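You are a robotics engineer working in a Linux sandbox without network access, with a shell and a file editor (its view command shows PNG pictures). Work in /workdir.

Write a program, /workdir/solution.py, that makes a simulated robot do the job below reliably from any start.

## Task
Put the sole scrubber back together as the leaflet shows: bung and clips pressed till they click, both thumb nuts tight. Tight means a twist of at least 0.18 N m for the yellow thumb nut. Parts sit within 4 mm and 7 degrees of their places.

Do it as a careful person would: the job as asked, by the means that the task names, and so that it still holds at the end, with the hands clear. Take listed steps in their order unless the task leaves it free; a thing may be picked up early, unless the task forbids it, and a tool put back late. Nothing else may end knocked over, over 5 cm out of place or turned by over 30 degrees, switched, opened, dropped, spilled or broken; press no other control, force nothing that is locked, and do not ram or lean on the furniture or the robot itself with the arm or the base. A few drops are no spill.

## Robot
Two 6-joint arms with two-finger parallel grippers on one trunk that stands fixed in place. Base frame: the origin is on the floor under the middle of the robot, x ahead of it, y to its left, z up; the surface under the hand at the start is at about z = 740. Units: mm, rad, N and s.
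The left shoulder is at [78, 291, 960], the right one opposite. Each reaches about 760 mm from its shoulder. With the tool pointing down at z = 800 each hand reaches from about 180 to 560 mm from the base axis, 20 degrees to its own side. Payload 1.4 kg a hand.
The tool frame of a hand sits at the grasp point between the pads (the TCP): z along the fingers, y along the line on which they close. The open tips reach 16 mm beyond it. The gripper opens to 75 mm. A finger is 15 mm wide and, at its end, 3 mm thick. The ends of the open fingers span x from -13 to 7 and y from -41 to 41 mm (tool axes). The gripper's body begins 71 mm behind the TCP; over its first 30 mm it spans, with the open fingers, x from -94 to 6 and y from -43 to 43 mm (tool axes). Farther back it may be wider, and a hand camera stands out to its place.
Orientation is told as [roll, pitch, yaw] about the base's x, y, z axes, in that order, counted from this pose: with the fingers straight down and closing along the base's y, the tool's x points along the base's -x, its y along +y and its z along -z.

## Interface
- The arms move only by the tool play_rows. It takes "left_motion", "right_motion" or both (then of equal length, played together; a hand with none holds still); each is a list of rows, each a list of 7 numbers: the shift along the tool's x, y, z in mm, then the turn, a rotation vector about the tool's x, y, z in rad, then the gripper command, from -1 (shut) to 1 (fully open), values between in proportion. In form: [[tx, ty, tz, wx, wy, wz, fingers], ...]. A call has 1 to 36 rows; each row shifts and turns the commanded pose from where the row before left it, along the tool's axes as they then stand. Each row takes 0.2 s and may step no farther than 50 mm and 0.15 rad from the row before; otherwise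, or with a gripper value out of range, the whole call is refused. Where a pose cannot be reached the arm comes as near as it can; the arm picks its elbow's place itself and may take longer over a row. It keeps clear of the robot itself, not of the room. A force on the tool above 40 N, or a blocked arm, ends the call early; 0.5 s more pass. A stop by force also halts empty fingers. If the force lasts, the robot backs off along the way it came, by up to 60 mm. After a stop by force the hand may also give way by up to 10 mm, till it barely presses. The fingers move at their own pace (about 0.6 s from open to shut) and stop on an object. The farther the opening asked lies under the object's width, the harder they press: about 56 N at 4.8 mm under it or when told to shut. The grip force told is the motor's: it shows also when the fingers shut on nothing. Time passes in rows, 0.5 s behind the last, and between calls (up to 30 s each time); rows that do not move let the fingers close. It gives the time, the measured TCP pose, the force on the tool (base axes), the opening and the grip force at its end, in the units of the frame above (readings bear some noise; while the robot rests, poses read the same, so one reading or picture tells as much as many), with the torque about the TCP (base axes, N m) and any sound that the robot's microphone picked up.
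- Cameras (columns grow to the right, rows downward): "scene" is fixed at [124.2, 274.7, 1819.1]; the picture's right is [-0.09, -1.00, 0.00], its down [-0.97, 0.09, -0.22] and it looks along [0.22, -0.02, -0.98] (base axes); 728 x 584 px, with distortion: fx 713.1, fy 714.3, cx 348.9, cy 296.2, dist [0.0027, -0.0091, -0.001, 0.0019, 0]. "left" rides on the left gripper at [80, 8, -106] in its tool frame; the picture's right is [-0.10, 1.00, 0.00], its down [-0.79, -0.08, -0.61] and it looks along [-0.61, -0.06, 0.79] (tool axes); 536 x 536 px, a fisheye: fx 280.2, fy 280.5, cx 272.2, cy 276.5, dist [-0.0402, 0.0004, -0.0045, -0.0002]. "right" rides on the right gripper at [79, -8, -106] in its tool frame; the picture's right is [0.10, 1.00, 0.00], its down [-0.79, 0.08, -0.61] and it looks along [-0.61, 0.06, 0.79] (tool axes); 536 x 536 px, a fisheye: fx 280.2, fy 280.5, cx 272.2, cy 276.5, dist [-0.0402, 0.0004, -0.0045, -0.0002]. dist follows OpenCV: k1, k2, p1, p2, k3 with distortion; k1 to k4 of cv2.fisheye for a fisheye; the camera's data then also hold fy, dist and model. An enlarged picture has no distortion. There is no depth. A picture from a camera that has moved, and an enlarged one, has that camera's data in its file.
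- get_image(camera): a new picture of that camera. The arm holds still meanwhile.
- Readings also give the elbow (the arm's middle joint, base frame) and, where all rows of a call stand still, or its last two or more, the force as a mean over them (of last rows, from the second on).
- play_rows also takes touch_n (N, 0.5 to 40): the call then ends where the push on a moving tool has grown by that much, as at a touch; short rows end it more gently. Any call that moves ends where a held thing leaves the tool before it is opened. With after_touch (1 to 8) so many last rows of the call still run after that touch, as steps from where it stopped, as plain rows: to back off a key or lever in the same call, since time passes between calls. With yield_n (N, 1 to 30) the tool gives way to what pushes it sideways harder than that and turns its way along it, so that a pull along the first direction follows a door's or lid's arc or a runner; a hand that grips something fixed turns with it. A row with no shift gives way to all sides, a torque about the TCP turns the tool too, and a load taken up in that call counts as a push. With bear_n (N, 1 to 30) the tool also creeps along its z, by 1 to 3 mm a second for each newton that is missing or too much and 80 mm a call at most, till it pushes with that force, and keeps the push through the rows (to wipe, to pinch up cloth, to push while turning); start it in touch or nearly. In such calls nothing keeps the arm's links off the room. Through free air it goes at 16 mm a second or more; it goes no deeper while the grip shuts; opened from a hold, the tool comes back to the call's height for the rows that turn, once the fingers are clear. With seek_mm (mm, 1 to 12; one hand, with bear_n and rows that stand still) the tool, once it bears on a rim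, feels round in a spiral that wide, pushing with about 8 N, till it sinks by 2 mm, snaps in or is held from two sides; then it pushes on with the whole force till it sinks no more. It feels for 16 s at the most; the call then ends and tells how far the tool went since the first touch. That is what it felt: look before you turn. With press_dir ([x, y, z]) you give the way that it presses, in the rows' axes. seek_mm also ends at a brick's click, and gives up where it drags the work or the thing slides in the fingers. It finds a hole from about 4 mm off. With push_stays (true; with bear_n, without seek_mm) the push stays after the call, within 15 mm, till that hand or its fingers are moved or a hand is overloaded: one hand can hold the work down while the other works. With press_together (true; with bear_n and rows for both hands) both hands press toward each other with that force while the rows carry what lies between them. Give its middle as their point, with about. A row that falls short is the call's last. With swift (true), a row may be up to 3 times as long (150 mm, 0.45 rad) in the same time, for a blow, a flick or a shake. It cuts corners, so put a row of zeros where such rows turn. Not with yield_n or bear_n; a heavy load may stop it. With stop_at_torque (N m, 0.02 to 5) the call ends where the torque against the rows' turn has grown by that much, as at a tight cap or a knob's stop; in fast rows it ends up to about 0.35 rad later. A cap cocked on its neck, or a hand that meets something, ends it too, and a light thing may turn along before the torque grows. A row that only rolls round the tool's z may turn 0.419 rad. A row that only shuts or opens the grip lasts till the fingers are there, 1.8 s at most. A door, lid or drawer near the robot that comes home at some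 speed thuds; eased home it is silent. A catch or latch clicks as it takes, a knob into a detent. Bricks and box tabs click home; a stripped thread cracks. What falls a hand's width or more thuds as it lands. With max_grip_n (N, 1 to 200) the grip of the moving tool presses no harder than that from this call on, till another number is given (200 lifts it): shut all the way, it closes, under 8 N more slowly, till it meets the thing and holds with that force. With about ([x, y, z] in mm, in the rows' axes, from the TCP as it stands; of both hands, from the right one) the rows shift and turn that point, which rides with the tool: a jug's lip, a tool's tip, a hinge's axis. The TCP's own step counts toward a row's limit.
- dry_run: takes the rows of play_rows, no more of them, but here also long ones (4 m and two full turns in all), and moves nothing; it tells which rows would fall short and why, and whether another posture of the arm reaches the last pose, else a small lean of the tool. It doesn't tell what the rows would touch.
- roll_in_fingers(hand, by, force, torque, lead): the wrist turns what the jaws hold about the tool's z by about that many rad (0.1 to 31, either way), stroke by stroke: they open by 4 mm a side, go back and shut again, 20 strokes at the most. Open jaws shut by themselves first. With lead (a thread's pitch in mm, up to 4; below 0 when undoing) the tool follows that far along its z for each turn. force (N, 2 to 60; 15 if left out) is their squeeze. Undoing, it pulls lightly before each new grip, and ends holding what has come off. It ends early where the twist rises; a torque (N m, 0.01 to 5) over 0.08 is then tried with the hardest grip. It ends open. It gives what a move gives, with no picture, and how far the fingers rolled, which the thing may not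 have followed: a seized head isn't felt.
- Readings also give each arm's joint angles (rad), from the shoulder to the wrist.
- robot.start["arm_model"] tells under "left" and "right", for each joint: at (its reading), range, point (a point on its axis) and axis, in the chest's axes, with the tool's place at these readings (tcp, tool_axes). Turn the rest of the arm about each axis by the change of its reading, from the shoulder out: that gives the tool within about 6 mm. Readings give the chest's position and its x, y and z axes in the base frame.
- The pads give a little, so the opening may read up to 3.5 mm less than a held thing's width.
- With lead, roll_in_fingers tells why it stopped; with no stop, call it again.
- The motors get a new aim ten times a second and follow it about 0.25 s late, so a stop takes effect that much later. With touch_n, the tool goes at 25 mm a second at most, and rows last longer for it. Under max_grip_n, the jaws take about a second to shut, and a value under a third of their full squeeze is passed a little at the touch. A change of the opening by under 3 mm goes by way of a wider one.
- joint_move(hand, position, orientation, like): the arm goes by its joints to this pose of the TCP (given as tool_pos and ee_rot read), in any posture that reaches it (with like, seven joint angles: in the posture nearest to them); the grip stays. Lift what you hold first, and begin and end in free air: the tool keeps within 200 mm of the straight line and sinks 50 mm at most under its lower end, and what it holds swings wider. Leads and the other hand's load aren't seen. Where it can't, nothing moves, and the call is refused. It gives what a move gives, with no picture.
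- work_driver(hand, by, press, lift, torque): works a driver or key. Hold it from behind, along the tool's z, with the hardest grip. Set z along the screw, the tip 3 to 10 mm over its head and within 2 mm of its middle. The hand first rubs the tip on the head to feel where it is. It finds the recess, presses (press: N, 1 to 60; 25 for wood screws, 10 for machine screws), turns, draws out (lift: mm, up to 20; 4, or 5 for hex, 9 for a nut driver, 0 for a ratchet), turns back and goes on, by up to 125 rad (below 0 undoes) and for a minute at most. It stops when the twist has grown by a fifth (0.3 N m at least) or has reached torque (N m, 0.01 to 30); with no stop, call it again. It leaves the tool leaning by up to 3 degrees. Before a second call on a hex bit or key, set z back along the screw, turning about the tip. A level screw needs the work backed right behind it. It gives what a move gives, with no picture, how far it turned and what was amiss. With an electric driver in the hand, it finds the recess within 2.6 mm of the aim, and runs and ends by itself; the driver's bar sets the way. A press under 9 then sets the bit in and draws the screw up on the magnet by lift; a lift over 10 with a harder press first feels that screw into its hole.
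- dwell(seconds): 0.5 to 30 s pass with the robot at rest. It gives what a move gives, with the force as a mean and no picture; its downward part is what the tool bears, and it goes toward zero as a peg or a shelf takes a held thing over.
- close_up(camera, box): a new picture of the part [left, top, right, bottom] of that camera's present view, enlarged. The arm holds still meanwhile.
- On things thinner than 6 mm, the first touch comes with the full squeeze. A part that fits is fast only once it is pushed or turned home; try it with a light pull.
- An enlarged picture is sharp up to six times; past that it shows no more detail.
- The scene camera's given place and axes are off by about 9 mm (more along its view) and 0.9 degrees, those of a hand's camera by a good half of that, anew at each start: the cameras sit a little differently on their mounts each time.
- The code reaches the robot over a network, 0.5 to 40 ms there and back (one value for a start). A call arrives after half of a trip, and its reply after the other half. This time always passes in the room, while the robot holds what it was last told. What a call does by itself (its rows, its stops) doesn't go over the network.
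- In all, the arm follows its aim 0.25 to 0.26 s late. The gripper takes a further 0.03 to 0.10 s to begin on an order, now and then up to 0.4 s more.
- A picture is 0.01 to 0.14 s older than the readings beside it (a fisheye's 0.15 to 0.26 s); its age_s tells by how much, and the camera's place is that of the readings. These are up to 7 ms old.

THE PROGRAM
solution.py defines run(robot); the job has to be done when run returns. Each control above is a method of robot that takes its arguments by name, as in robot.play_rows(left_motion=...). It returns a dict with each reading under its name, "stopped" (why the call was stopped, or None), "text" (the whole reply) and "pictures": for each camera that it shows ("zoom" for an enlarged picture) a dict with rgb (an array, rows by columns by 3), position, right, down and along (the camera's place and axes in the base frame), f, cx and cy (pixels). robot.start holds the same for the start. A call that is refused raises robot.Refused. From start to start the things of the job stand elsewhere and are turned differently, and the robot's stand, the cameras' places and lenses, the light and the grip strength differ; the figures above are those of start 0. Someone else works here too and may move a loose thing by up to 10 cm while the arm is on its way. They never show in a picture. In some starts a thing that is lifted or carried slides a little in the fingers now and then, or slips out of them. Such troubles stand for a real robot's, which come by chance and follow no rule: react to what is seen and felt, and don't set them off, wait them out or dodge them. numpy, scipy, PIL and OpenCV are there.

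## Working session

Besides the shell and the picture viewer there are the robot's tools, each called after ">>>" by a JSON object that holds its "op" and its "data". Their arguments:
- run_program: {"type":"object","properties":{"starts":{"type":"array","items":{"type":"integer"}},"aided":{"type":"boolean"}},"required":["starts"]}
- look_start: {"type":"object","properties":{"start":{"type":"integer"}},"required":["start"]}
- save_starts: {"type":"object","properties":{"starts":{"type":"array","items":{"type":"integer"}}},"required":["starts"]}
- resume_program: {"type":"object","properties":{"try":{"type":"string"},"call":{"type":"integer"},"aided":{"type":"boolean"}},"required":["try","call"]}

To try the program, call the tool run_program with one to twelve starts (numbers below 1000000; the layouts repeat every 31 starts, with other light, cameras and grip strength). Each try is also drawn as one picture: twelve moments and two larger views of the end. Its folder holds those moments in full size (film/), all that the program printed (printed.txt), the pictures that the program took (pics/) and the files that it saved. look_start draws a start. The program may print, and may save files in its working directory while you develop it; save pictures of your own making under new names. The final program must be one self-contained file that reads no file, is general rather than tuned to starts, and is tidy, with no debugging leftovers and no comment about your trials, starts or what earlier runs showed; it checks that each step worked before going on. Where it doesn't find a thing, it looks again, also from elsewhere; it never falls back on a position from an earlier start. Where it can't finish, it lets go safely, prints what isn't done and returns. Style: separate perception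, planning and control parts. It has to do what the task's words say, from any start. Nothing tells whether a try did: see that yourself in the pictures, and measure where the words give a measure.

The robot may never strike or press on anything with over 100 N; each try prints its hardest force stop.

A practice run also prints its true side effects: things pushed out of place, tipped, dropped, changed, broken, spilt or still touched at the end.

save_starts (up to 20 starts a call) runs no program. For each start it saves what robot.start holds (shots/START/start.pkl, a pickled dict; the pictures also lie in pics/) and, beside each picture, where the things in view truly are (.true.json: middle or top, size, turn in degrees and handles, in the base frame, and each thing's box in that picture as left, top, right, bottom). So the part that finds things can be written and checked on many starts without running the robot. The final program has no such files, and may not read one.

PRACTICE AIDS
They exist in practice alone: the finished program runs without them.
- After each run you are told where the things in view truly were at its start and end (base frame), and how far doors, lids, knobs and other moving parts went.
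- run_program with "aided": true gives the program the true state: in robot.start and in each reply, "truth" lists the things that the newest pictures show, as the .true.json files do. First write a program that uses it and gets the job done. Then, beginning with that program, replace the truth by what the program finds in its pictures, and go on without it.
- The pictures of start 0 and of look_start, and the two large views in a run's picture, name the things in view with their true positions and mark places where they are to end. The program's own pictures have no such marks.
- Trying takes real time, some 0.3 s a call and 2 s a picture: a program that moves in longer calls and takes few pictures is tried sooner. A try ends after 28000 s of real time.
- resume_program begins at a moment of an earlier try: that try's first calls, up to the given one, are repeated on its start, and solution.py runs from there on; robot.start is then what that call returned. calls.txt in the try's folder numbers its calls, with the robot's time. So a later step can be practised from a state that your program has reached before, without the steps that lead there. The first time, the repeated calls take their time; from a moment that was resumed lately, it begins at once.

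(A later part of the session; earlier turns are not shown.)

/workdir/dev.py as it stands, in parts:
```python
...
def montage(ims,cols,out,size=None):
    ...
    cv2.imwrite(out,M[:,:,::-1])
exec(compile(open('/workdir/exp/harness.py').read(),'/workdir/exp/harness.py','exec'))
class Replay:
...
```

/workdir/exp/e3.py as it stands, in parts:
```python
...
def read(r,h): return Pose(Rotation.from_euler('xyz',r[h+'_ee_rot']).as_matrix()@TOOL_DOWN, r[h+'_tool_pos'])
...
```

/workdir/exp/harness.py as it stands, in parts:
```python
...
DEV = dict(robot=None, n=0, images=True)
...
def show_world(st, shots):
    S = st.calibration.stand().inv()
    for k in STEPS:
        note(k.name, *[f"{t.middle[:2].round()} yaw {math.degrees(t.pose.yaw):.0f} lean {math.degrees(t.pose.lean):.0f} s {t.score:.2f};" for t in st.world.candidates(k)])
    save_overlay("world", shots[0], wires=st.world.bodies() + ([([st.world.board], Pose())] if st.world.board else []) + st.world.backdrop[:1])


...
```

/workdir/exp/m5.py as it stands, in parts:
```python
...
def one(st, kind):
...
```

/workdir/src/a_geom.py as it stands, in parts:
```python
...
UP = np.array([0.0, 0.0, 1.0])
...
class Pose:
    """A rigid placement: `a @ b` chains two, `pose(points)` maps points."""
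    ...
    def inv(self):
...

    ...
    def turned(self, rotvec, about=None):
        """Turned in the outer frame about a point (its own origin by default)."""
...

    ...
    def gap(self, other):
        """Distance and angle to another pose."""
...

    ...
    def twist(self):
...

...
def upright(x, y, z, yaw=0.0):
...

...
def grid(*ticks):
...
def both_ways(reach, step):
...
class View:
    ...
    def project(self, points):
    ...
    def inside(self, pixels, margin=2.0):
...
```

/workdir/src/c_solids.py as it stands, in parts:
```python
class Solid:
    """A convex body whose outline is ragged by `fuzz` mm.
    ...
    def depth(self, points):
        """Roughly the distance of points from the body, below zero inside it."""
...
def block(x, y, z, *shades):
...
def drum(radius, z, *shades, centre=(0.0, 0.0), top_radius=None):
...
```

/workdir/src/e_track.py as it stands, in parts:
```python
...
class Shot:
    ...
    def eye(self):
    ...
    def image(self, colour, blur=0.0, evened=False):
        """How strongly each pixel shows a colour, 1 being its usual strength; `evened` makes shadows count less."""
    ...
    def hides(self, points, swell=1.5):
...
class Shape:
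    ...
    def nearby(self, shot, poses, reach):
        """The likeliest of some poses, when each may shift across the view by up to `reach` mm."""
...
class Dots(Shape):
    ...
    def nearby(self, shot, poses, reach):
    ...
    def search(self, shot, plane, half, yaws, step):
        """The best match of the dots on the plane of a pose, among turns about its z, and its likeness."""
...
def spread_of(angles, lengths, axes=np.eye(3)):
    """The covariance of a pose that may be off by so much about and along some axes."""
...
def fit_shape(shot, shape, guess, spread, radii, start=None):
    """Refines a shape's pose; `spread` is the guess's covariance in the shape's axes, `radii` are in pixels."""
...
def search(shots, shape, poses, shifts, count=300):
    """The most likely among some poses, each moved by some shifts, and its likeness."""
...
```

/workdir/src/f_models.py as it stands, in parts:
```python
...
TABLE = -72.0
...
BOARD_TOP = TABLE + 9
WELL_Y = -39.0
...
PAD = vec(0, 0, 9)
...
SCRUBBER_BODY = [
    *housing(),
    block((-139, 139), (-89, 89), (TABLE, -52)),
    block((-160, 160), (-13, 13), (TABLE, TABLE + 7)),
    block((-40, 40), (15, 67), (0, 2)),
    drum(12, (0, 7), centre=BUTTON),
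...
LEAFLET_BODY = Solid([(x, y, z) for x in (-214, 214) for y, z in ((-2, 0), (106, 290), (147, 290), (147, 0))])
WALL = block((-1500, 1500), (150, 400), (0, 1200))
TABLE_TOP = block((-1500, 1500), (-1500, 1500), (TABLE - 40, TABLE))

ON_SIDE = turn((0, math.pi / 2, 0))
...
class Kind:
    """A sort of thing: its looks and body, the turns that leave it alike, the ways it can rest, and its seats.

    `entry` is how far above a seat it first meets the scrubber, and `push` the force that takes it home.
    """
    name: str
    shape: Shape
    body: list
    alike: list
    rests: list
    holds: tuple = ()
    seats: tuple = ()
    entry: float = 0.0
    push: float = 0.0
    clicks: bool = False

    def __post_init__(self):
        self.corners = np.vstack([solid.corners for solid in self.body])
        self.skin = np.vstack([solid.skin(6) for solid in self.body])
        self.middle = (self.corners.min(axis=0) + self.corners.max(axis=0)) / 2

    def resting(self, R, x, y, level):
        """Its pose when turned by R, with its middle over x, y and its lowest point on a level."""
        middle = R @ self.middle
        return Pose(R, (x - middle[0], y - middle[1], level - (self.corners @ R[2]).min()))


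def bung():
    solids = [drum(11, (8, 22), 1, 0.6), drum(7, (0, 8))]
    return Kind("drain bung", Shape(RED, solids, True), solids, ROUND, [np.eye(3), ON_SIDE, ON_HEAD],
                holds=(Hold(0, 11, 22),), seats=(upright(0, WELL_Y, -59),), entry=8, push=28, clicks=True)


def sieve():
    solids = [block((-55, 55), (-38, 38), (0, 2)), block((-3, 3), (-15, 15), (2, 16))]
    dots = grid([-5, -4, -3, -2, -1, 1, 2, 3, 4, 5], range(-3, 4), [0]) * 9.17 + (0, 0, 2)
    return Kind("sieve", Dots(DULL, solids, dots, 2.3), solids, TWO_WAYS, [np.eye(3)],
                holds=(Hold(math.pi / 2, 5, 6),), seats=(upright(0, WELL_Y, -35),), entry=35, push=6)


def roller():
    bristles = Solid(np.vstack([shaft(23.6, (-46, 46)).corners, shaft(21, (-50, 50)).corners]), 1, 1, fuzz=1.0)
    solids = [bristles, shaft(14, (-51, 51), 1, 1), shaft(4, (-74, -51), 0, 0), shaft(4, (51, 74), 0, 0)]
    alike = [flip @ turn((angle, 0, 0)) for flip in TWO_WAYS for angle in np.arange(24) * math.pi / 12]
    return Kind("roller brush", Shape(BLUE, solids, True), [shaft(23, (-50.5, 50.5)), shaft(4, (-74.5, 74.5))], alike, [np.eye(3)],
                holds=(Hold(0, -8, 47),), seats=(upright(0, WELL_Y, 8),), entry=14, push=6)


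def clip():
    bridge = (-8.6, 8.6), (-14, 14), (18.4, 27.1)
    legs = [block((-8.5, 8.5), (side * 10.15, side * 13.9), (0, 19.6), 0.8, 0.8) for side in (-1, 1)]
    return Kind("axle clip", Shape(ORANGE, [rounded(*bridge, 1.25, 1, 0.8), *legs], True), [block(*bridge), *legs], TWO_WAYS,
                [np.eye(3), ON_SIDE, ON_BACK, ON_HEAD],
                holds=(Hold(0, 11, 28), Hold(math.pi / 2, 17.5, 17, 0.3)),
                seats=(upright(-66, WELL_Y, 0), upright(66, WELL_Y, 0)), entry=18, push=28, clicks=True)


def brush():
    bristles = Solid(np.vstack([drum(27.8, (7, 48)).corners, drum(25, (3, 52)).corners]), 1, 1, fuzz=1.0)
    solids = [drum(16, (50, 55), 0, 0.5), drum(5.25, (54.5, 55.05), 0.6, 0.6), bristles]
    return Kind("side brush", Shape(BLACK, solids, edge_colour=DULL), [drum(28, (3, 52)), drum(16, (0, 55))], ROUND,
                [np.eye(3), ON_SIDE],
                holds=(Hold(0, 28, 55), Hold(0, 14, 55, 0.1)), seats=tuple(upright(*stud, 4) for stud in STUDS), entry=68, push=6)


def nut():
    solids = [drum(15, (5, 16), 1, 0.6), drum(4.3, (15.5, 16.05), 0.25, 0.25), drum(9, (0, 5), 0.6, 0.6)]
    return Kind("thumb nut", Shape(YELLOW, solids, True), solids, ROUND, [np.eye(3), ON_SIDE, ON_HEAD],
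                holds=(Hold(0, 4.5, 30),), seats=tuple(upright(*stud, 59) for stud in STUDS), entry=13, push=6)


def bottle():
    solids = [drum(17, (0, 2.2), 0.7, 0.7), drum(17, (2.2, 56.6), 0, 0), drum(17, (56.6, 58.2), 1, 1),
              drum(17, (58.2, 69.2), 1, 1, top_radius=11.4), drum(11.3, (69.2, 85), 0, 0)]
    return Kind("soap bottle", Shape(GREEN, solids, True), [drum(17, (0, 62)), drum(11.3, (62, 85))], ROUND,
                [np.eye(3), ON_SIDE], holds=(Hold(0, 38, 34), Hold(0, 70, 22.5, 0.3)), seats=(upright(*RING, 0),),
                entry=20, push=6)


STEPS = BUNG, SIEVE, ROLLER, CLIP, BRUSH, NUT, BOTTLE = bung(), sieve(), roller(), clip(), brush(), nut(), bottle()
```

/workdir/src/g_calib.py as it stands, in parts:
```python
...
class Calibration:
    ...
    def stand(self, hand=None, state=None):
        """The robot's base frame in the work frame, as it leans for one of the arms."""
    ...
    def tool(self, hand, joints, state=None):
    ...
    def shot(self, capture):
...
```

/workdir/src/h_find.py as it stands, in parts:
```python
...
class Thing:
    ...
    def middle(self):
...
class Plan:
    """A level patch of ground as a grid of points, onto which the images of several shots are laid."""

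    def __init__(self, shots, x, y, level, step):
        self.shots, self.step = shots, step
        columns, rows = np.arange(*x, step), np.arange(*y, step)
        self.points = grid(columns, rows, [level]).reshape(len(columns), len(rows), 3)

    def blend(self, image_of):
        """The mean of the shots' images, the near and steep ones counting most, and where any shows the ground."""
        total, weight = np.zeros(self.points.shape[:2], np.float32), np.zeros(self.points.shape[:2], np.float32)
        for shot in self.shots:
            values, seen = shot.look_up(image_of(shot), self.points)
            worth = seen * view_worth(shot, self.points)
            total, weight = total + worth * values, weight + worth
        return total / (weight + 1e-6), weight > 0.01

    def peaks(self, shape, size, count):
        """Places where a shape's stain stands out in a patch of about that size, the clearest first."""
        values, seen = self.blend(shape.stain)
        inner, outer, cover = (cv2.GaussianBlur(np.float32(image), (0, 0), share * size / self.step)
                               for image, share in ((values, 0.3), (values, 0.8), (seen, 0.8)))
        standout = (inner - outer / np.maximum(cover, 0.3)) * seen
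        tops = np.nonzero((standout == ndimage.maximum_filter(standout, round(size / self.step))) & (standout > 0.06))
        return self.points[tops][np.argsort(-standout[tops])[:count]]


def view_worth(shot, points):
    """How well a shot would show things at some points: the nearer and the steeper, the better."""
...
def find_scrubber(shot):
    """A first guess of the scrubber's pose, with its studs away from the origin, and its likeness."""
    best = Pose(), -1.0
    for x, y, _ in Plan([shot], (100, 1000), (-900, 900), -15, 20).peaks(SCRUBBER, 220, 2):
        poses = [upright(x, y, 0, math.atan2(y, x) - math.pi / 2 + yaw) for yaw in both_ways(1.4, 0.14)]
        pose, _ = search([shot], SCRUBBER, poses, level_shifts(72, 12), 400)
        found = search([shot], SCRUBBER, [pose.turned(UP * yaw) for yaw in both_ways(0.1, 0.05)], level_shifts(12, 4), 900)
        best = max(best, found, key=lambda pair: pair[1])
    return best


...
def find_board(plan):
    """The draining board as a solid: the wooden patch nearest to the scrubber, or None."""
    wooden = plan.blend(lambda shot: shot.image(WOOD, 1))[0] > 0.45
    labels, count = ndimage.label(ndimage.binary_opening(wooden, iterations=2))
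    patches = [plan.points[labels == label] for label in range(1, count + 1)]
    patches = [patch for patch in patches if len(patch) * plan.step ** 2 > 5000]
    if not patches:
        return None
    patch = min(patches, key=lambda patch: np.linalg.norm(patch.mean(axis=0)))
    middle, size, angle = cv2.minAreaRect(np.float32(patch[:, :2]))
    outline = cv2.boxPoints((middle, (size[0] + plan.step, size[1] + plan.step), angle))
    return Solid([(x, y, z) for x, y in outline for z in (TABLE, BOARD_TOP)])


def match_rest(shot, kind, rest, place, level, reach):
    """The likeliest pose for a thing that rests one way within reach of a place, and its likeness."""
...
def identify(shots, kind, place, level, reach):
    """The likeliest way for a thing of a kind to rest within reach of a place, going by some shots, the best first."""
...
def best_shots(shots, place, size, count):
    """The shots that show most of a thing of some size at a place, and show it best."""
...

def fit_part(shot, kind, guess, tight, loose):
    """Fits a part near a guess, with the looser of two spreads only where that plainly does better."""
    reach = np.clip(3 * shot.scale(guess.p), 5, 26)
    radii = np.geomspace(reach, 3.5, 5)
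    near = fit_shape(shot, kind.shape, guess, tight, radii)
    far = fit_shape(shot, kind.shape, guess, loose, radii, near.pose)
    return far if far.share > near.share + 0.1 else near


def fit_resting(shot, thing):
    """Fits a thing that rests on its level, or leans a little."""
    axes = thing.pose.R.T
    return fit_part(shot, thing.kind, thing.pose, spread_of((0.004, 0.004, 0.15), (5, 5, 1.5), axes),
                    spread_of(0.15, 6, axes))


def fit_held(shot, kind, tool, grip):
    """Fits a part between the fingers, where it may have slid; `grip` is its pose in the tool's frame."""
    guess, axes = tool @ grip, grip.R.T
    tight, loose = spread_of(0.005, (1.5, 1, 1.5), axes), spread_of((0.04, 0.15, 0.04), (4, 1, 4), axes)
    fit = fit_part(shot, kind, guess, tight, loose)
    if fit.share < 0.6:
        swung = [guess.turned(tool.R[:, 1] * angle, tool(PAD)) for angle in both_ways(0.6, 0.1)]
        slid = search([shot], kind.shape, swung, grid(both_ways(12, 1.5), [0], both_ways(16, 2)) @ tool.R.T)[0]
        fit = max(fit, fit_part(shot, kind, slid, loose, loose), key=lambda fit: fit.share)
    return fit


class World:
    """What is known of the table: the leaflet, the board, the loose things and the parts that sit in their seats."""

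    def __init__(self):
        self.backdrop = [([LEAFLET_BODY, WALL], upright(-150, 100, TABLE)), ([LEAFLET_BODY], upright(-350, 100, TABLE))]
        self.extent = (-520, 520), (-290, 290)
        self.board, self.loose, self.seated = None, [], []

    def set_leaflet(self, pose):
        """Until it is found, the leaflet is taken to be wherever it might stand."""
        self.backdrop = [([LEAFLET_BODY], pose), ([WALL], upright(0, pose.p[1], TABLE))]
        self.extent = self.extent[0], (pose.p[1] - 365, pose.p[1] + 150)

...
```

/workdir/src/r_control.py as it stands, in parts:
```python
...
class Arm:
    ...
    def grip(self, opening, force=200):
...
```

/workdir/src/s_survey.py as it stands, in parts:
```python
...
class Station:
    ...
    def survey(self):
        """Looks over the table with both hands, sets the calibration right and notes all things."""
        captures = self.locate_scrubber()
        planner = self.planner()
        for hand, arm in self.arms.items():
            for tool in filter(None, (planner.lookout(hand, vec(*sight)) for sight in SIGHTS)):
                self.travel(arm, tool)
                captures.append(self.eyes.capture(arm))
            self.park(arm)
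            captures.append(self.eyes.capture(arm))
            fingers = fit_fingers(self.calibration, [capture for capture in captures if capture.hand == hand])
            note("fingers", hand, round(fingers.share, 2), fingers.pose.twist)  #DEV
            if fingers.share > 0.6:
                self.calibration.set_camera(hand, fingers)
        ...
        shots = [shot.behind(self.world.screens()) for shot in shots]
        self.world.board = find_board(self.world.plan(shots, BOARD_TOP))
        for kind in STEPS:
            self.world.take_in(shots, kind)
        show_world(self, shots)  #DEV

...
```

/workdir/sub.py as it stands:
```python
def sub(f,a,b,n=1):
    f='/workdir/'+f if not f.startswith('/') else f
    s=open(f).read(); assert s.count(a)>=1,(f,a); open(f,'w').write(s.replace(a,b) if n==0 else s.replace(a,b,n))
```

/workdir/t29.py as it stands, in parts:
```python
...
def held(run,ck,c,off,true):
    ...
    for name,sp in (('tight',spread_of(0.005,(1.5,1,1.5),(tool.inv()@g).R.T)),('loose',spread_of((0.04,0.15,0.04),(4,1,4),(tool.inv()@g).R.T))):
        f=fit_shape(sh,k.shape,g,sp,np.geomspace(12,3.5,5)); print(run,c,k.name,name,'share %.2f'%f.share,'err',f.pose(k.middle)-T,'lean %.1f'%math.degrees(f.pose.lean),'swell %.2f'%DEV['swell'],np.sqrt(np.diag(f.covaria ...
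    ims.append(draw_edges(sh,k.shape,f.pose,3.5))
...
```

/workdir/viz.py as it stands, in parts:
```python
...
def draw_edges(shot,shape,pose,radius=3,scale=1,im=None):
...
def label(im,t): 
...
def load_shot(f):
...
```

```bash
cd /workdir; cp -r src tmp/src_1330; python3 - <<'E'
from sub import sub
# ---- models
f='src/f_models.py'
sub(f,'''TABLE_TOP = block((-1500, 1500), (-1500, 1500), (TABLE - 40, TABLE))
''','')
sub(f,'''    `entry` is how far above a seat it first meets the scrubber, and `push` the force that takes it home.
    """''','''    It first meets the scrubber at `entry` above a seat, and is in its opening once it is lower than `inside`.
    """''')
sub(f,'''    entry: float = 0.0
    push: float = 0.0
''','''    entry: float = 0.0
    inside: float = 0.0
''')
sub(f,'entry=8, push=28, clicks=True','entry=8, inside=13, clicks=True')
sub(f,'entry=35, push=6','entry=35, inside=29')
sub(f,'entry=14, push=6','entry=14, inside=8')
sub(f,'entry=18, push=28, clicks=True','entry=18, inside=11, clicks=True')
sub(f,'entry=68, push=6','entry=68, inside=61')
sub(f,'entry=13, push=6','entry=13, inside=10.5')
sub(f,'entry=20, push=6','entry=20, inside=14')
sub(f,'''    solids = [drum(17, (0, 2.2), 0.7, 0.7), drum(17, (2.2, 56.6), 0, 0), drum(17, (56.6, 58.2), 1, 1),
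              drum(17, (58.2, 69.2), 1, 1, top_radius=11.4), drum(11.3, (69.2, 85), 0, 0)]''',
'''    solids = [drum(17, (0, 3.6), 0.7, 0.7), drum(17.1, (3.6, 57.2), 0.3, 0.3), drum(17, (57.2, 59), 1, 1),
              drum(17, (59, 70.2), 1, 1, top_radius=11.3), drum(11.3, (70.2, 85), 0.3, 0.3)]''')
# ---- finding
f='src/h_find.py'
sub(f,'''    """A level patch of ground as a grid of points, onto which the images of several shots are laid."""

    def __init__(self, shots, x, y, level, step):
        self.shots, self.step = shots, step
        columns, rows = np.arange(*x, step), np.arange(*y, step)
        self.points = grid(columns, rows, [level]).reshape(len(columns), len(rows), 3)
''','''    """A patch of ground as a grid of points, onto which the images of several shots are laid."""

    def __init__(self, shots, x, y, level_at, step):
        self.shots, self.step = shots, step
        columns, rows = np.arange(*x, step), np.arange(*y, step)
        self.points = grid(columns, rows, [0]).reshape(len(columns), len(rows), 3)
        self.points[..., 2] = level_at(self.points)
''')
sub(f,'(-900, 900), -15, 20)','(-900, 900), lambda _: -15, 20)')
s=open(f).read()
a=s.index('def fit_part('); 
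s=s[:a]+'''def fit_part(shot, kind, guess, tight, loose):
    """Fits a part near a guess, with the looser of two spreads only where that plainly does better."""
    start = kind.shape.nearby(shot, [guess], 6)
    near, far = (fit_shape(shot, kind.shape, guess, spread, (9, 6, 4.5, 3.5, 3), start) for spread in (tight, loose))
    return far if far.share > near.share + 0.05 else near


def fit_resting(shot, kind, guess):
    """Fits a part that rests on its level, or leans a little."""
    axes = guess.R.T
    return fit_part(shot, kind, guess, spread_of((0.004, 0.004, 0.15), (5, 5, 2.5), axes), spread_of(0.15, 6, axes))


def fit_any_rest(shot, kind, guesses, level):
    """Fits a part near some guesses; if none does well, also as it might rest there in other ways."""
    def merit(fit):
        return fit.share + 0.1 * (fit.pose.lean < 0.3)

    best = max((fit_resting(shot, kind, guess) for guess in guesses), key=merit)
    if merit(best) > 0.8 or len(kind.rests) == 1:
        return best
    others = [match_rest(shot, kind, rest, best.pose(kind.middle), level, 8)[0] for rest in kind.rests]
    return max([best] + [fit_resting(shot, kind, guess) for guess in others], key=merit)


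def fit_held(shot, kind, tool, grip):
    """Fits a part between the fingers, where it may have slid; `grip` is its pose in the tool's frame."""
    guess, axes = tool @ grip, grip.R.T
    tight, loose = spread_of(0.005, (2, 1, 2), axes), spread_of((0.04, 0.15, 0.04), (4, 1, 4), axes)
    fit = fit_part(shot, kind, guess, tight, loose)
    if fit.share < 0.6:
        swung = [guess.turned(tool.R[:, 1] * angle, tool(PAD)) for angle in both_ways(0.6, 0.1)]
        slid = search([shot], kind.shape, swung, grid(both_ways(12, 1.5), [0], both_ways(16, 2)) @ tool.R.T)[0]
        other = fit_part(shot, kind, slid, loose, loose)
        fit = other if other.share > fit.share + 0.05 else fit
    return fit


def fit_seated(shot, kind, seat):
    """Fits a part that should sit in its seat."""
    return fit_part(shot, kind, seat, spread_of(0.01, 0.8), spread_of(0.15, 6))


class World:
    """What is known of the table: the leaflet, the board, the loose things and the parts that sit in their seats."""

    def __init__(self):
        self.backdrop = [([LEAFLET_BODY, WALL], upright(-150, 100, TABLE)), ([LEAFLET_BODY], upright(-350, 100, TABLE))]
        self.extent = (-520, 520), (-290, 290)
        self.board, self.ground = [], None
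        self.loose, self.doubted, self.seated = [], [], []

    def set_leaflet(self, pose):
        """Until it is found, the leaflet is taken to be wherever it might stand."""
        self.backdrop = [([LEAFLET_BODY], pose), ([WALL], upright(0, pose.p[1], TABLE))]
        self.extent = self.extent[0], (pose.p[1] - 400, pose.p[1] + 150)

    def mark_ground(self):
        """Where things stand round about, there surely is table."""
        placed = [(SCRUBBER_BODY, Pose()), *self.bodies()]
        corners = np.vstack([pose(solid.corners) for solids, pose in placed for solid in solids])
        self.ground = Solid([(x, y, z) for x, y, _ in corners for z in (-500, 500)])

    def free_seats(self, kind):
        return [seat for seat in kind.seats if not any(taken is seat for _, taken in self.seated)]

    def credit(self, thing):
        """A thing's score, less for each time that a close look didn't find it there."""
        misses = [old for old in self.doubted if old.kind is thing.kind and old.pose.gap(thing.pose)[0] < 15]
        return thing.score - 0.15 * len(misses)

    def candidates(self, kind):
        """The loose things of a kind, the surest first."""
        return sorted((thing for thing in self.loose if thing.kind is kind), key=lambda thing: -self.credit(thing))

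    def level_at(self, places):
        """The height of what a thing would rest on at some places."""
        x, y = np.abs(places[..., 0]), places[..., 1]
        level = np.full(x.shape, TABLE)
        for board in self.board:
            level[board.depth(places * (1, 1, 0) + UP * (TABLE + 3)) < 0] = BOARD_TOP
        level[(x < 138) & (np.abs(y) < 88)] = 0
        level[(x < 56) & (np.abs(y - WELL_Y) < 39)] = -52 if self.free_seats(SIEVE) else -33
        return level

    def assembled(self):
        return [(kind.body, seat) for kind, seat in self.seated]

    def screens(self):
        return [(SCRUBBER_BODY, Pose()), *self.backdrop, *self.assembled()]

    def bodies(self, without=None):
        things = [thing for kind in STEPS for thing in self.candidates(kind)[:len(self.free_seats(kind))]]
        return [(thing.kind.body, thing.pose) for thing in things if thing is not without]

    def obstacles(self, without=None):
        return [(self.board, Pose()), *self.screens(), *self.bodies(without)]

    def plan(self, shots, height):
        return Plan(shots, *self.extent, lambda places: self.level_at(places) + height, 4.0)

    def take_in(self, shots, kind, lying=False):
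        """Notes the things of a kind that some shots show, in place of those that were known there."""
        size = np.median(kind.shape.high - kind.shape.low)
        height = 60 if kind is BOTTLE and not lying else size / 2 if lying else kind.resting(np.eye(3), 0, 0, 0)(kind.middle)[2]
        seen = []
        for place in self.plan(shots, height + 3).peaks(kind.shape, size, len(kind.seats) + 3):
            clearest = best_shots(shots, place, size, 2)
            if clearest:
                seen.append(identify(clearest, kind, place, self.level_at(place), 0.3 * kind.shape.size + 5))
        self.loose = [thing for thing in self.loose
                      if thing.kind is not kind or not any(in_plain_sight(shot, thing) for shot in shots)]
        for thing in seen:
            self.note(thing)

    def note(self, new):
        """Keeps a thing, unless something that matches better stands in its place, or a seated part."""
        def near(middle):
            return np.linalg.norm((middle - new.middle)[:2]) < 0.5 * new.kind.shape.size + 5

        twins = [old for old in self.candidates(new.kind) if near(old.middle)]
        in_seat = any(near(seat.p) for kind, seat in self.seated if kind is new.kind)
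        if new.score > 0.62 and not in_seat and all(new.score > old.score - 0.03 for old in twins):
            self.loose = [thing for thing in self.loose if thing not in twins] + [new]


def in_plain_sight(shot, thing):
    corners = thing.pose(thing.kind.corners[thing.kind.corners[:, 2] > thing.kind.middle[2]])
    seen = shot.view.inside(shot.view.project(corners), 25) & ~shot.hides(corners, 6.0)
    return seen.all() and view_worth(shot, thing.middle) > 0.4
'''
open(f,'w').write(s)
sub(f,'''    """The draining board as a solid: the wooden patch nearest to the scrubber, or None."""''','''    """The draining board's solids: the wooden patch nearest to the scrubber, if there is one."""''')
sub(f,'''    if not patches:
        return None''','''    if not patches:
        return []''')
sub(f,'return Solid([(x, y, z) for x, y in outline for z in (TABLE, BOARD_TOP)])','return [Solid([(x, y, z) for x, y in outline for z in (TABLE, BOARD_TOP - 2)])]')
sub('src/s_survey.py','find_board(self.world.plan(shots, BOARD_TOP))','find_board(self.world.plan(shots, BOARD_TOP - TABLE))')
sub('src/s_survey.py','''        show_world(self, shots)  #DEV''','''        self.world.mark_ground()
        show_world(self, shots)  #DEV''')
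sub('exp/harness.py','([([st.world.board], Pose())] if st.world.board else [])','([(st.world.board, Pose())] if st.world.board else [])')
E
cat t31.py | head -30
cat > t39.py <<'E'
from viz import *
import re,time
for f in sorted(glob.glob('runs/01[23]*/ck/*shot_*.pkl')):
    try: shot,m=load_shot(f)
    except Exception as e: print(f,e); continue
    k=m['kind']; t0=time.time()
    if 'held' in f: fit=fit_held(shot,k,m['tool'],m['tool'].inv()@m['guess'])
    elif 'rest' in f: fit=fit_any_rest(shot,k,[m['guess']],m['guess'](k.corners)[:,2].min())
    else: fit=fit_seated(shot,k,m['guess'])
    print(f[5:].replace('/ck/',' ')[:-4],k.name,'%.2f'%fit.share,'lean %.1f'%math.degrees(fit.pose.lean),'vs guess',(fit.pose(k.middle)-m['guess'](k.middle)).round(1),'vs old',(fit.pose(k.middle)-m['fit'](k.middle)).round(1),'%.1fs'%(time.time()-t0),flush=True)
E
python3 t39.py 2>&1 | sort -k4,5 -k2,2 | cut -c1-150
```

```text
from viz import *
import time
def shots_of(kind, names=('rest','held')):
    out=[]
    for f in sorted(glob.glob('runs/01[23]_*/ck/*_shot_*.pkl')):
        if not any(n in f for n in names): continue
        shot,more=load_shot(f)
        if more['kind'].name==kind.name: out.append((f,shot,more))
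    return out
def rounded(x,y,z,r,*sh):
    k=r*(1-0.707); pts=[]
    for a,b,c in ((0,r,r),(r,0,r),(r,r,0),(k,k,r),(k,r,k),(r,k,k)):
        pts+=list(block((x[0]+a,x[1]-a),(y[0]+b,y[1]-b),(z[0]+c,z[1]-c)).corners)
    return Solid(pts,*sh)
def clip_shape(p):
    return Shape(ORANGE,[rounded((-p['x'],p['x']),(-14,14),(p['b'],p['h']),p['r'],1,0.8),*(block((-p['lx'],p['lx']),(s*p['i'],s*p['o']),(0,p['b']+p['r']),0.8,0.8) for s in (-1,1))],True)
def nut_shape(p):
    return Shape(YELLOW,[drum(15,(p['b'],16),1,0.6),drum(p['hole'],(15.5,16.05),0.25,0.25),drum(p['boss'],(0,p['b']),0.6,0.6)],True)
def cost(shape,data,verbose=False):
    tot=0
    for f,shot,m in data:
        g=m['guess']; up=Pose(turn_z(g.yaw),g.p); sp=spread_of((0.012,0.012,0.1),5)
        fit=fit_shape(shot,shape,up,sp,(9,6,4.5,3.5,3),m.get('start') or shape.nearby(shot,[up],5))
        m['start']=fit.pose
        e=shape.match(shot,fit.pose,3); r=e.misfit(fit.pose); w=e.weights/e.expected
        c=(e.expected*(w*np.minimum(r**2,2.25)+(1-w)*2.25)).sum()/e.expected.sum(); tot+=c/len(data)
        if verbose: print(f[5:],'share %.2f c %.2f'%(fit.share,c),'lean',np.degrees(rotvec_of(fit.pose.R@up.R.T)),'z %.1f'%fit.pose.p[2], 'vs old',fit.pose.p-m['fit'].p)
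    return tot
def descend(make,p,data,steps):
    best=cost(make(p),data)
013_start39 038_shot_held sieve 0.99 lean 0.5 vs guess [ 0.  -0.3  1. ] vs old [-0. -0.  0.] 0.2s
013_start52 039_shot_held sieve 0.99 lean 0.4 vs guess [-0.2  0.3 -0.1] vs old [ 0.  0. -0.] 0.2s
013_start39 049_shot_held sieve 0.99 lean 2.0 vs guess [ 0.1 -0.1  0.4] vs old [-0. -0.  0.] 0.2s
013_start39 029_shot_rest sieve 1.00 lean 0.3 vs guess [-1.5  1.1 -2.5] vs old [-0.1  0.1 -0.2] 0.2s
013_start52 029_shot_rest sieve 1.00 lean 0.3 vs guess [-0.1  0.2  0.2] vs old [ 0. -0.  0.] 0.2s
013_start52 051_shot_done sieve 1.00 lean 0.2 vs guess [-1.2  0.9  0. ] vs old [ 0.  -0.1  0.1] 0.2s
013_start60 053_shot_rest sieve 1.00 lean 0.3 vs guess [ 1.   0.5 -1.5] vs old [ 0.   0.  -0.1] 0.2s
013_start39 061_shot_done sieve 1.00 lean 0.2 vs guess [-1.2  1.2  0. ] vs old [ 0.  -0.1  0.2] 0.2s
013_start60 062_shot_held sieve 1.00 lean 0.4 vs guess [-0.6  0.1  0.1] vs old [-0.  0. -0.] 0.2s
013_start60 072_shot_done sieve 1.00 lean 0.1 vs guess [-1.2  0.9 -0.1] vs old [ 0.  -0.1  0.1] 0.2s
013_start52 128_shot_rest soap bottle 0.61 lean 0.0 vs guess [ 0.8 -0.7  0.9] vs old [ 0.4 -0.3 -0.8] 0.9s
013_start52 137_shot_held soap bottle 0.62 lean 0.6 vs guess [-0.4  0.1 -1.4] vs old [-0.1  0.  -0.9] 0.3s
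013_start39 099_shot_held soap bottle 0.69 lean 0.2 vs guess [-0.1  0.3 -1.2] vs old [-0.3  0.5 -1.5] 0.3s
013_start39 076_shot_held soap bottle 0.71 lean 0.6 vs guess [ 0.6 -0.6 -2. ] vs old [-0.4  0.6 -1.6] 0.3s
013_start52 148_shot_done soap bottle 0.71 lean 0.4 vs guess [ 0.6 -0.7 -0.2] vs old [ 0.3 -0.3 -0.3] 0.3s
013_start39 087_shot_held soap bottle 0.72 lean 0.5 vs guess [-0.6  1.  -2. ] vs old [-0.7  1.2 -2.3] 0.3s
013_start39 065_shot_rest soap bottle 0.79 lean 0.0 vs guess [ 0.7 -0.9  0.8] vs old [-0.   0.1 -1. ] 0.2s
013_start2 035_shot_held side brush 0.28 lean 0.4 vs guess [-0.1  0.1 -0.1] vs old [ 0.  0. -0.] 0.8s
013_start16 038_shot_held side brush 0.40 lean 0.4 vs guess [-0.4  0.1 -0.4] vs old [-0.  0. -0.] 0.7s
013_start2 047_shot_done side brush 0.50 lean 0.1 vs guess [-0.3  0.2  0.5] vs old [ 0.1  0.1 -0.1] 0.2s
013_start16 048_shot_done side brush 0.50 lean 0.0 vs guess [ 0.1 -0.1 -0.1] vs old [-0.  0. -0.] 0.2s
013_start2 023_shot_rest side brush 0.60 lean 0.0 vs guess [1.9 1.4 1.5] vs old [-0.1 -0.1  0.1] 0.7s
013_start52 062_shot_held roller brush 0.62 lean 2.1 vs guess [-6.3  0.1  8.8] vs old [-0. -0. -0.] 0.6s
013_start52 054_shot_rest roller brush 0.63 lean 0.0 vs guess [-1.7 -1.4  1.2] vs old [-1.9  0.3  0.8] 0.2s
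013_start16 027_shot_rest side brush 0.65 lean 0.0 vs guess [-0.   1.5  1.4] vs old [-0.  -0.1  0.1] 0.7s
013_start60 084_shot_held roller brush 0.65 lean 0.4 vs guess [-0.4  0.5  0.3] vs old [-0.1  0.   0.1] 0.2s
013_start49 038_shot_held roller brush 0.69 lean 15.7 vs guess [-1.   0.   0.3] vs old [-0.6 -0.1  0.3] 0.3s
013_start49 050_shot_done roller brush 0.72 lean 15.0 vs guess [0.  0.2 0.1] vs old [ 0.1 -0.  -0.2] 0.2s
013_start60 075_shot_rest roller brush 0.72 lean 0.0 vs guess [-1.4 -0.6  0.3] vs old [0.1 0.  0.2] 0.2s
013_start52 072_shot_done roller brush 0.73 lean 0.0 vs guess [-0.   0.4  0.1] vs old [ 0.  -0.1 -0.3] 0.2s
013_start60 096_shot_done roller brush 0.73 lean 0.0 vs guess [-0.   0.5  0.1] vs old [ 1.7 -0.1 -0.1] 0.2s
013_start49 029_shot_rest roller brush 0.84 lean 0.0 vs guess [ 0.3  1.4 -0.6] vs old [ 0.2  0.  -0.3] 0.2s
013_start60 037_shot_held drain bung 0.64 lean 0.7 vs guess [-0.6  0.5 -0.1] vs old [-0.  -0.1  0.1] 0.2s
013_start60 029_shot_rest drain bung 0.97 lean 0.1 vs guess [-1.3  0.6  0.4] vs old [-0.   0.2 -0.2] 0.3s
013_start60 050_shot_done drain bung 0.97 lean 0.2 vs guess [-0.7 -0.5 -1.3] vs old [ 0.  0. -0.] 0.3s
013_start52 087_shot_held axle clip 0.35 lean 0.1 vs guess [-0.3 -0.2  0.4] vs old [ 2.2  0.  -0.5] 0.8s
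013_start52 125_shot_done axle clip 0.46 lean 0.2 vs guess [-0.4  0.4  0.2] vs old [2.5 0.2 1.2] 0.2s
013_start49 087_shot_held axle clip 0.72 lean 2.2 vs guess [-0.7  0.1 -0.4] vs old [-0.8  0.1 -0.4] 0.3s
013_start60 143_shot_done axle clip 0.75 lean 1.7 vs guess [ 1.1  0.5 -1.4] vs old [-0.8 -0.1  0.7] 0.2s
013_start60 179_shot_held axle clip 0.75 lean 4.1 vs guess [-1.9  0.   1. ] vs old [-2.   0.1  1.1] 0.3s
013_start52 099_shot_done axle clip 0.76 lean 1.4 vs guess [-1.  -0.4 -0.2] vs old [ 1.1 -0.   1.5] 0.2s
013_start60 168_shot_held axle clip 0.77 lean 3.7 vs guess [-2.   0.1  1.2] vs old [-1.9  0.1  1.1] 0.3s
013_start60 131_shot_held axle clip 0.78 lean 2.6 vs guess [-1.4  0.   1.1] vs old [-1.4  0.   1. ] 0.2s
013_start60 099_shot_rest axle clip 0.80 lean 1.6 vs guess [ 1.6  0.4 -1.9] vs old [ 0.2 -0.  -0.3] 0.2s
013_start60 119_shot_held axle clip 0.80 lean 3.0 vs guess [-1.3  0.   0.9] vs old [-1.4  0.1  1. ] 0.2s
013_start60 146_shot_rest axle clip 0.80 lean 1.5 vs guess [ 0.9 -0.1 -0.7] vs old [-0.2 -0.   0.2] 0.2s
013_start52 076_shot_rest axle clip 0.82 lean 1.6 vs guess [ 0.  -1.6 -2.2] vs old [-0.1 -1.  -1. ] 0.3s
013_start60 109_shot_held axle clip 0.84 lean 0.8 vs guess [-0.6  0.3  1. ] vs old [-1.8  0.1  1.6] 0.2s
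013_start52 102_shot_rest axle clip 0.85 lean 0.9 vs guess [-1.3 -1.2 -0.8] vs old [ 0. -0.  0.] 0.2s
013_start49 063_shot_held axle clip 0.88 lean 2.3 vs guess [-0.3 -0.2 -3.4] vs old [0.2 0.2 1.8] 0.3s
013_start60 157_shot_held axle clip 0.88 lean 0.2 vs guess [-1.   0.4  1.6] vs old [-1.4  0.   1. ] 0.3s
013_start52 113_shot_held axle clip 0.89 lean 0.2 vs guess [ 0.4 -0.1  1.9] vs old [ 0.5 -0.   0.1] 0.2s
013_start49 055_shot_rest axle clip 0.90 lean 0.2 vs guess [0.4 2.4 1.4] vs old [-0.  -0.2  0.3] 0.3s
013_start49 075_shot_held axle clip 0.91 lean 20.9 vs guess [-0.1  0.1  1.7] vs old [-1.2  0.2  0.1] 0.7s
013_start16 062_shot_held thumb nut 0.41 lean 1.1 vs guess [-0.1 -0.4 -2.5] vs old [ 0.5  0.4 -0.6] 0.6s
013_start2 050_shot_rest thumb nut 0.81 lean 0.1 vs guess [ 0.1 -0.5  0.6] vs old [-1.4  2.7 -3.3] 0.4s
013_start2 061_shot_held thumb nut 0.85 lean 1.6 vs guess [-0.8  2.3 -1.8] vs old [-0.7  2.  -1.6] 0.2s
013_start16 051_shot_rest thumb nut 0.87 lean 0.1 vs guess [-0.4  0.2 -0. ] vs old [-3.6  1.3 -3.7] 0.2s
013_start16 065_shot_held thumb nut 0.91 lean 0.7 vs guess [-1.5  2.9 -1.8] vs old [-1.5  3.  -1.8] 0.2s
013_start2 058_shot_held thumb nut 0.94 lean 1.6 vs guess [ 0.4  2.6 -2.8] vs old [ 0.8  2.3 -1.7] 0.2s
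```

```bash
cd /workdir; cat > t40.py <<'E'
from viz import *
ims=[]
for f in sys.argv[1:]:
    r,c=f.split(':'); f=glob.glob(f'runs/{r}/ck/{c}_shot_*.pkl')[0]
    shot,m=load_shot(f); k=m['kind']
    if 'held' in f: fit=fit_held(shot,k,m['tool'],m['tool'].inv()@m['guess'])
    elif 'rest' in f: fit=fit_any_rest(shot,k,[m['guess']],m['guess'](k.corners)[:,2].min())
    else: fit=fit_seated(shot,k,m['guess'])
    ims.append(label(draw_edges(shot,k.shape,fit.pose,3),f'{r} {c} {fit.share:.2f}'))
montage(ims,min(len(ims),3),'tmp/m.png',480)
E
python3 t40.py 013_start52:087 013_start52:125 013_start16:062 013_start2:035 013_start60:037 013_start52:137
```

```text
(no output)
```

View /workdir/tmp/m.png

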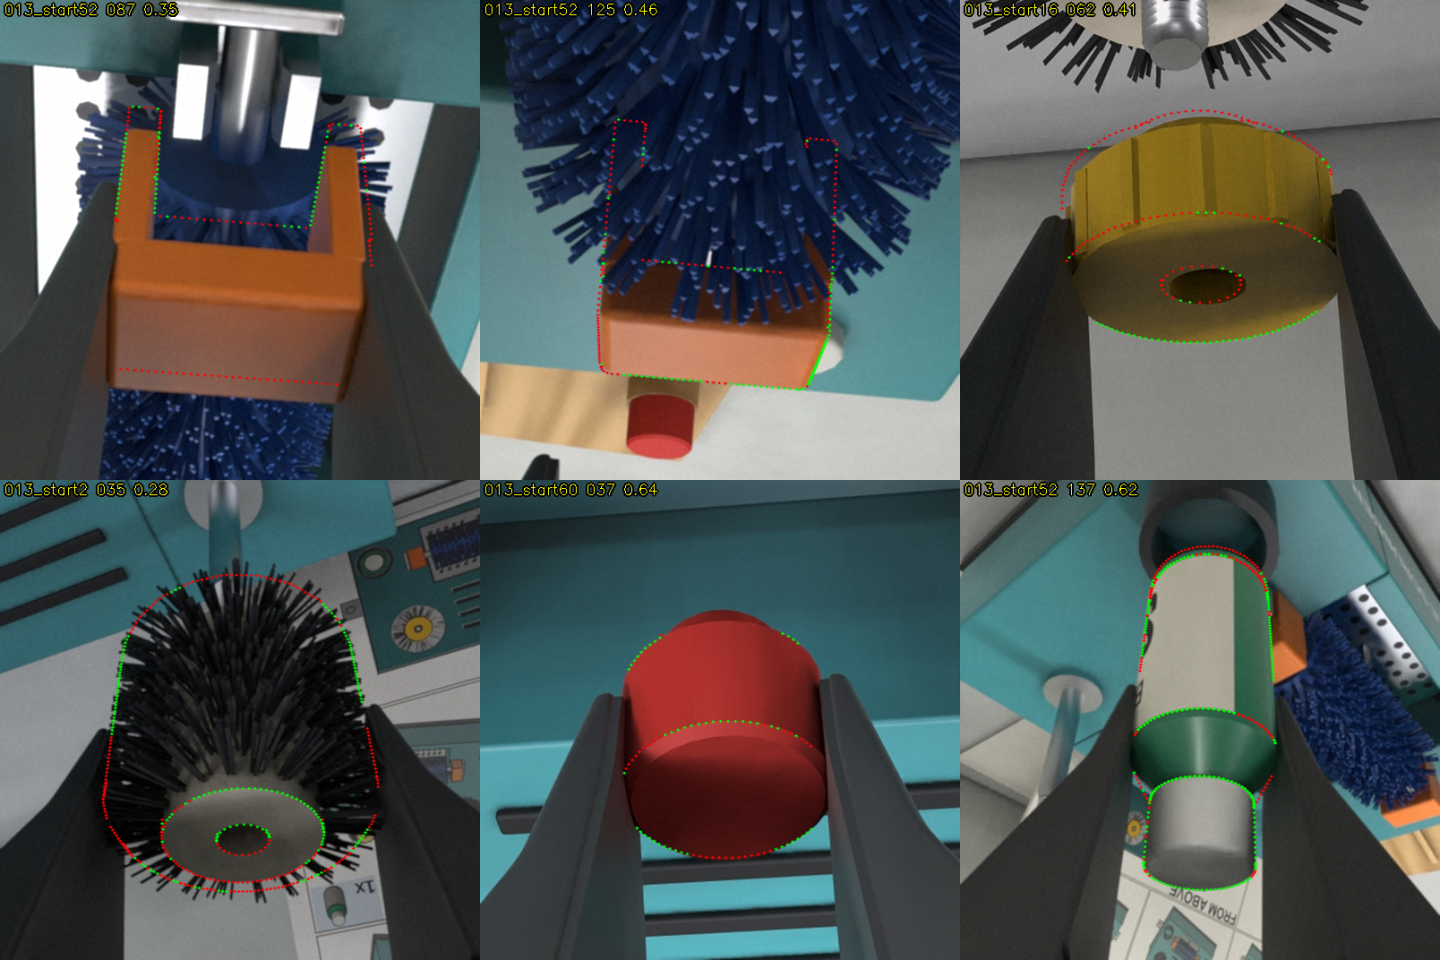

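```bash
cd /workdir; cat > t41.py <<'E'
from viz import *
ims=[]
for f in sys.argv[1:]:
    r,c=f.split(':'); f=glob.glob(f'runs/{r}/ck/{c}_shot_*.pkl')[0]
    shot,m=load_shot(f); k=m['kind']; g=m['guess']
    start=k.shape.nearby(shot,[g],6); print((start.p-g.p)@shot.view.pose.R)
    ims.append(draw_edges(shot,k.shape,start,3))
    im=np.clip(shot.image(k.shape.colour)*200,0,255).astype(np.uint8); ims.append(np.dstack([im]*3))
    axes=(m['tool'].inv()@g).R.T
    for sp in spread_of(0.005, (2, 1, 2), axes), spread_of((0.04, 0.15, 0.04), (4, 1, 4), axes), spread_of(0.05,4):
        fit=fit_shape(shot,k.shape,g,sp,(9,6,4.5,3.5,3),start); print(round(fit.share,2),(fit.pose.p-g.p)@shot.view.pose.R,np.degrees((g.inv()@fit.pose).twist[:3]))
    ims.append(draw_edges(shot,k.shape,fit.pose,3))
montage(ims,3,'tmp/m.png',480)
E
python3 t41.py 013_start52:087 013_start16:062
```

```text
[0.   0.47 0.  ]
0.35 [ 0.16  0.52 -0.09] [-0.1   0.02  0.09]
0.37 [0.06 1.18 0.82] [-0.77 -0.14  0.25]
0.38 [0.06 1.19 0.83] [-0.74  0.03  0.25]
[-0.75 -6.03  0.  ]
0.06 [-0.12 -0.43 -0.01] [-0.01  0.01 -0.  ]
0.41 [ 0.14 -2.46  0.53] [-1.08  0.29 -0.48]
0.19 [ 0.12 -1.8   1.31] [ 0.41 -0.09 -0.01]
```

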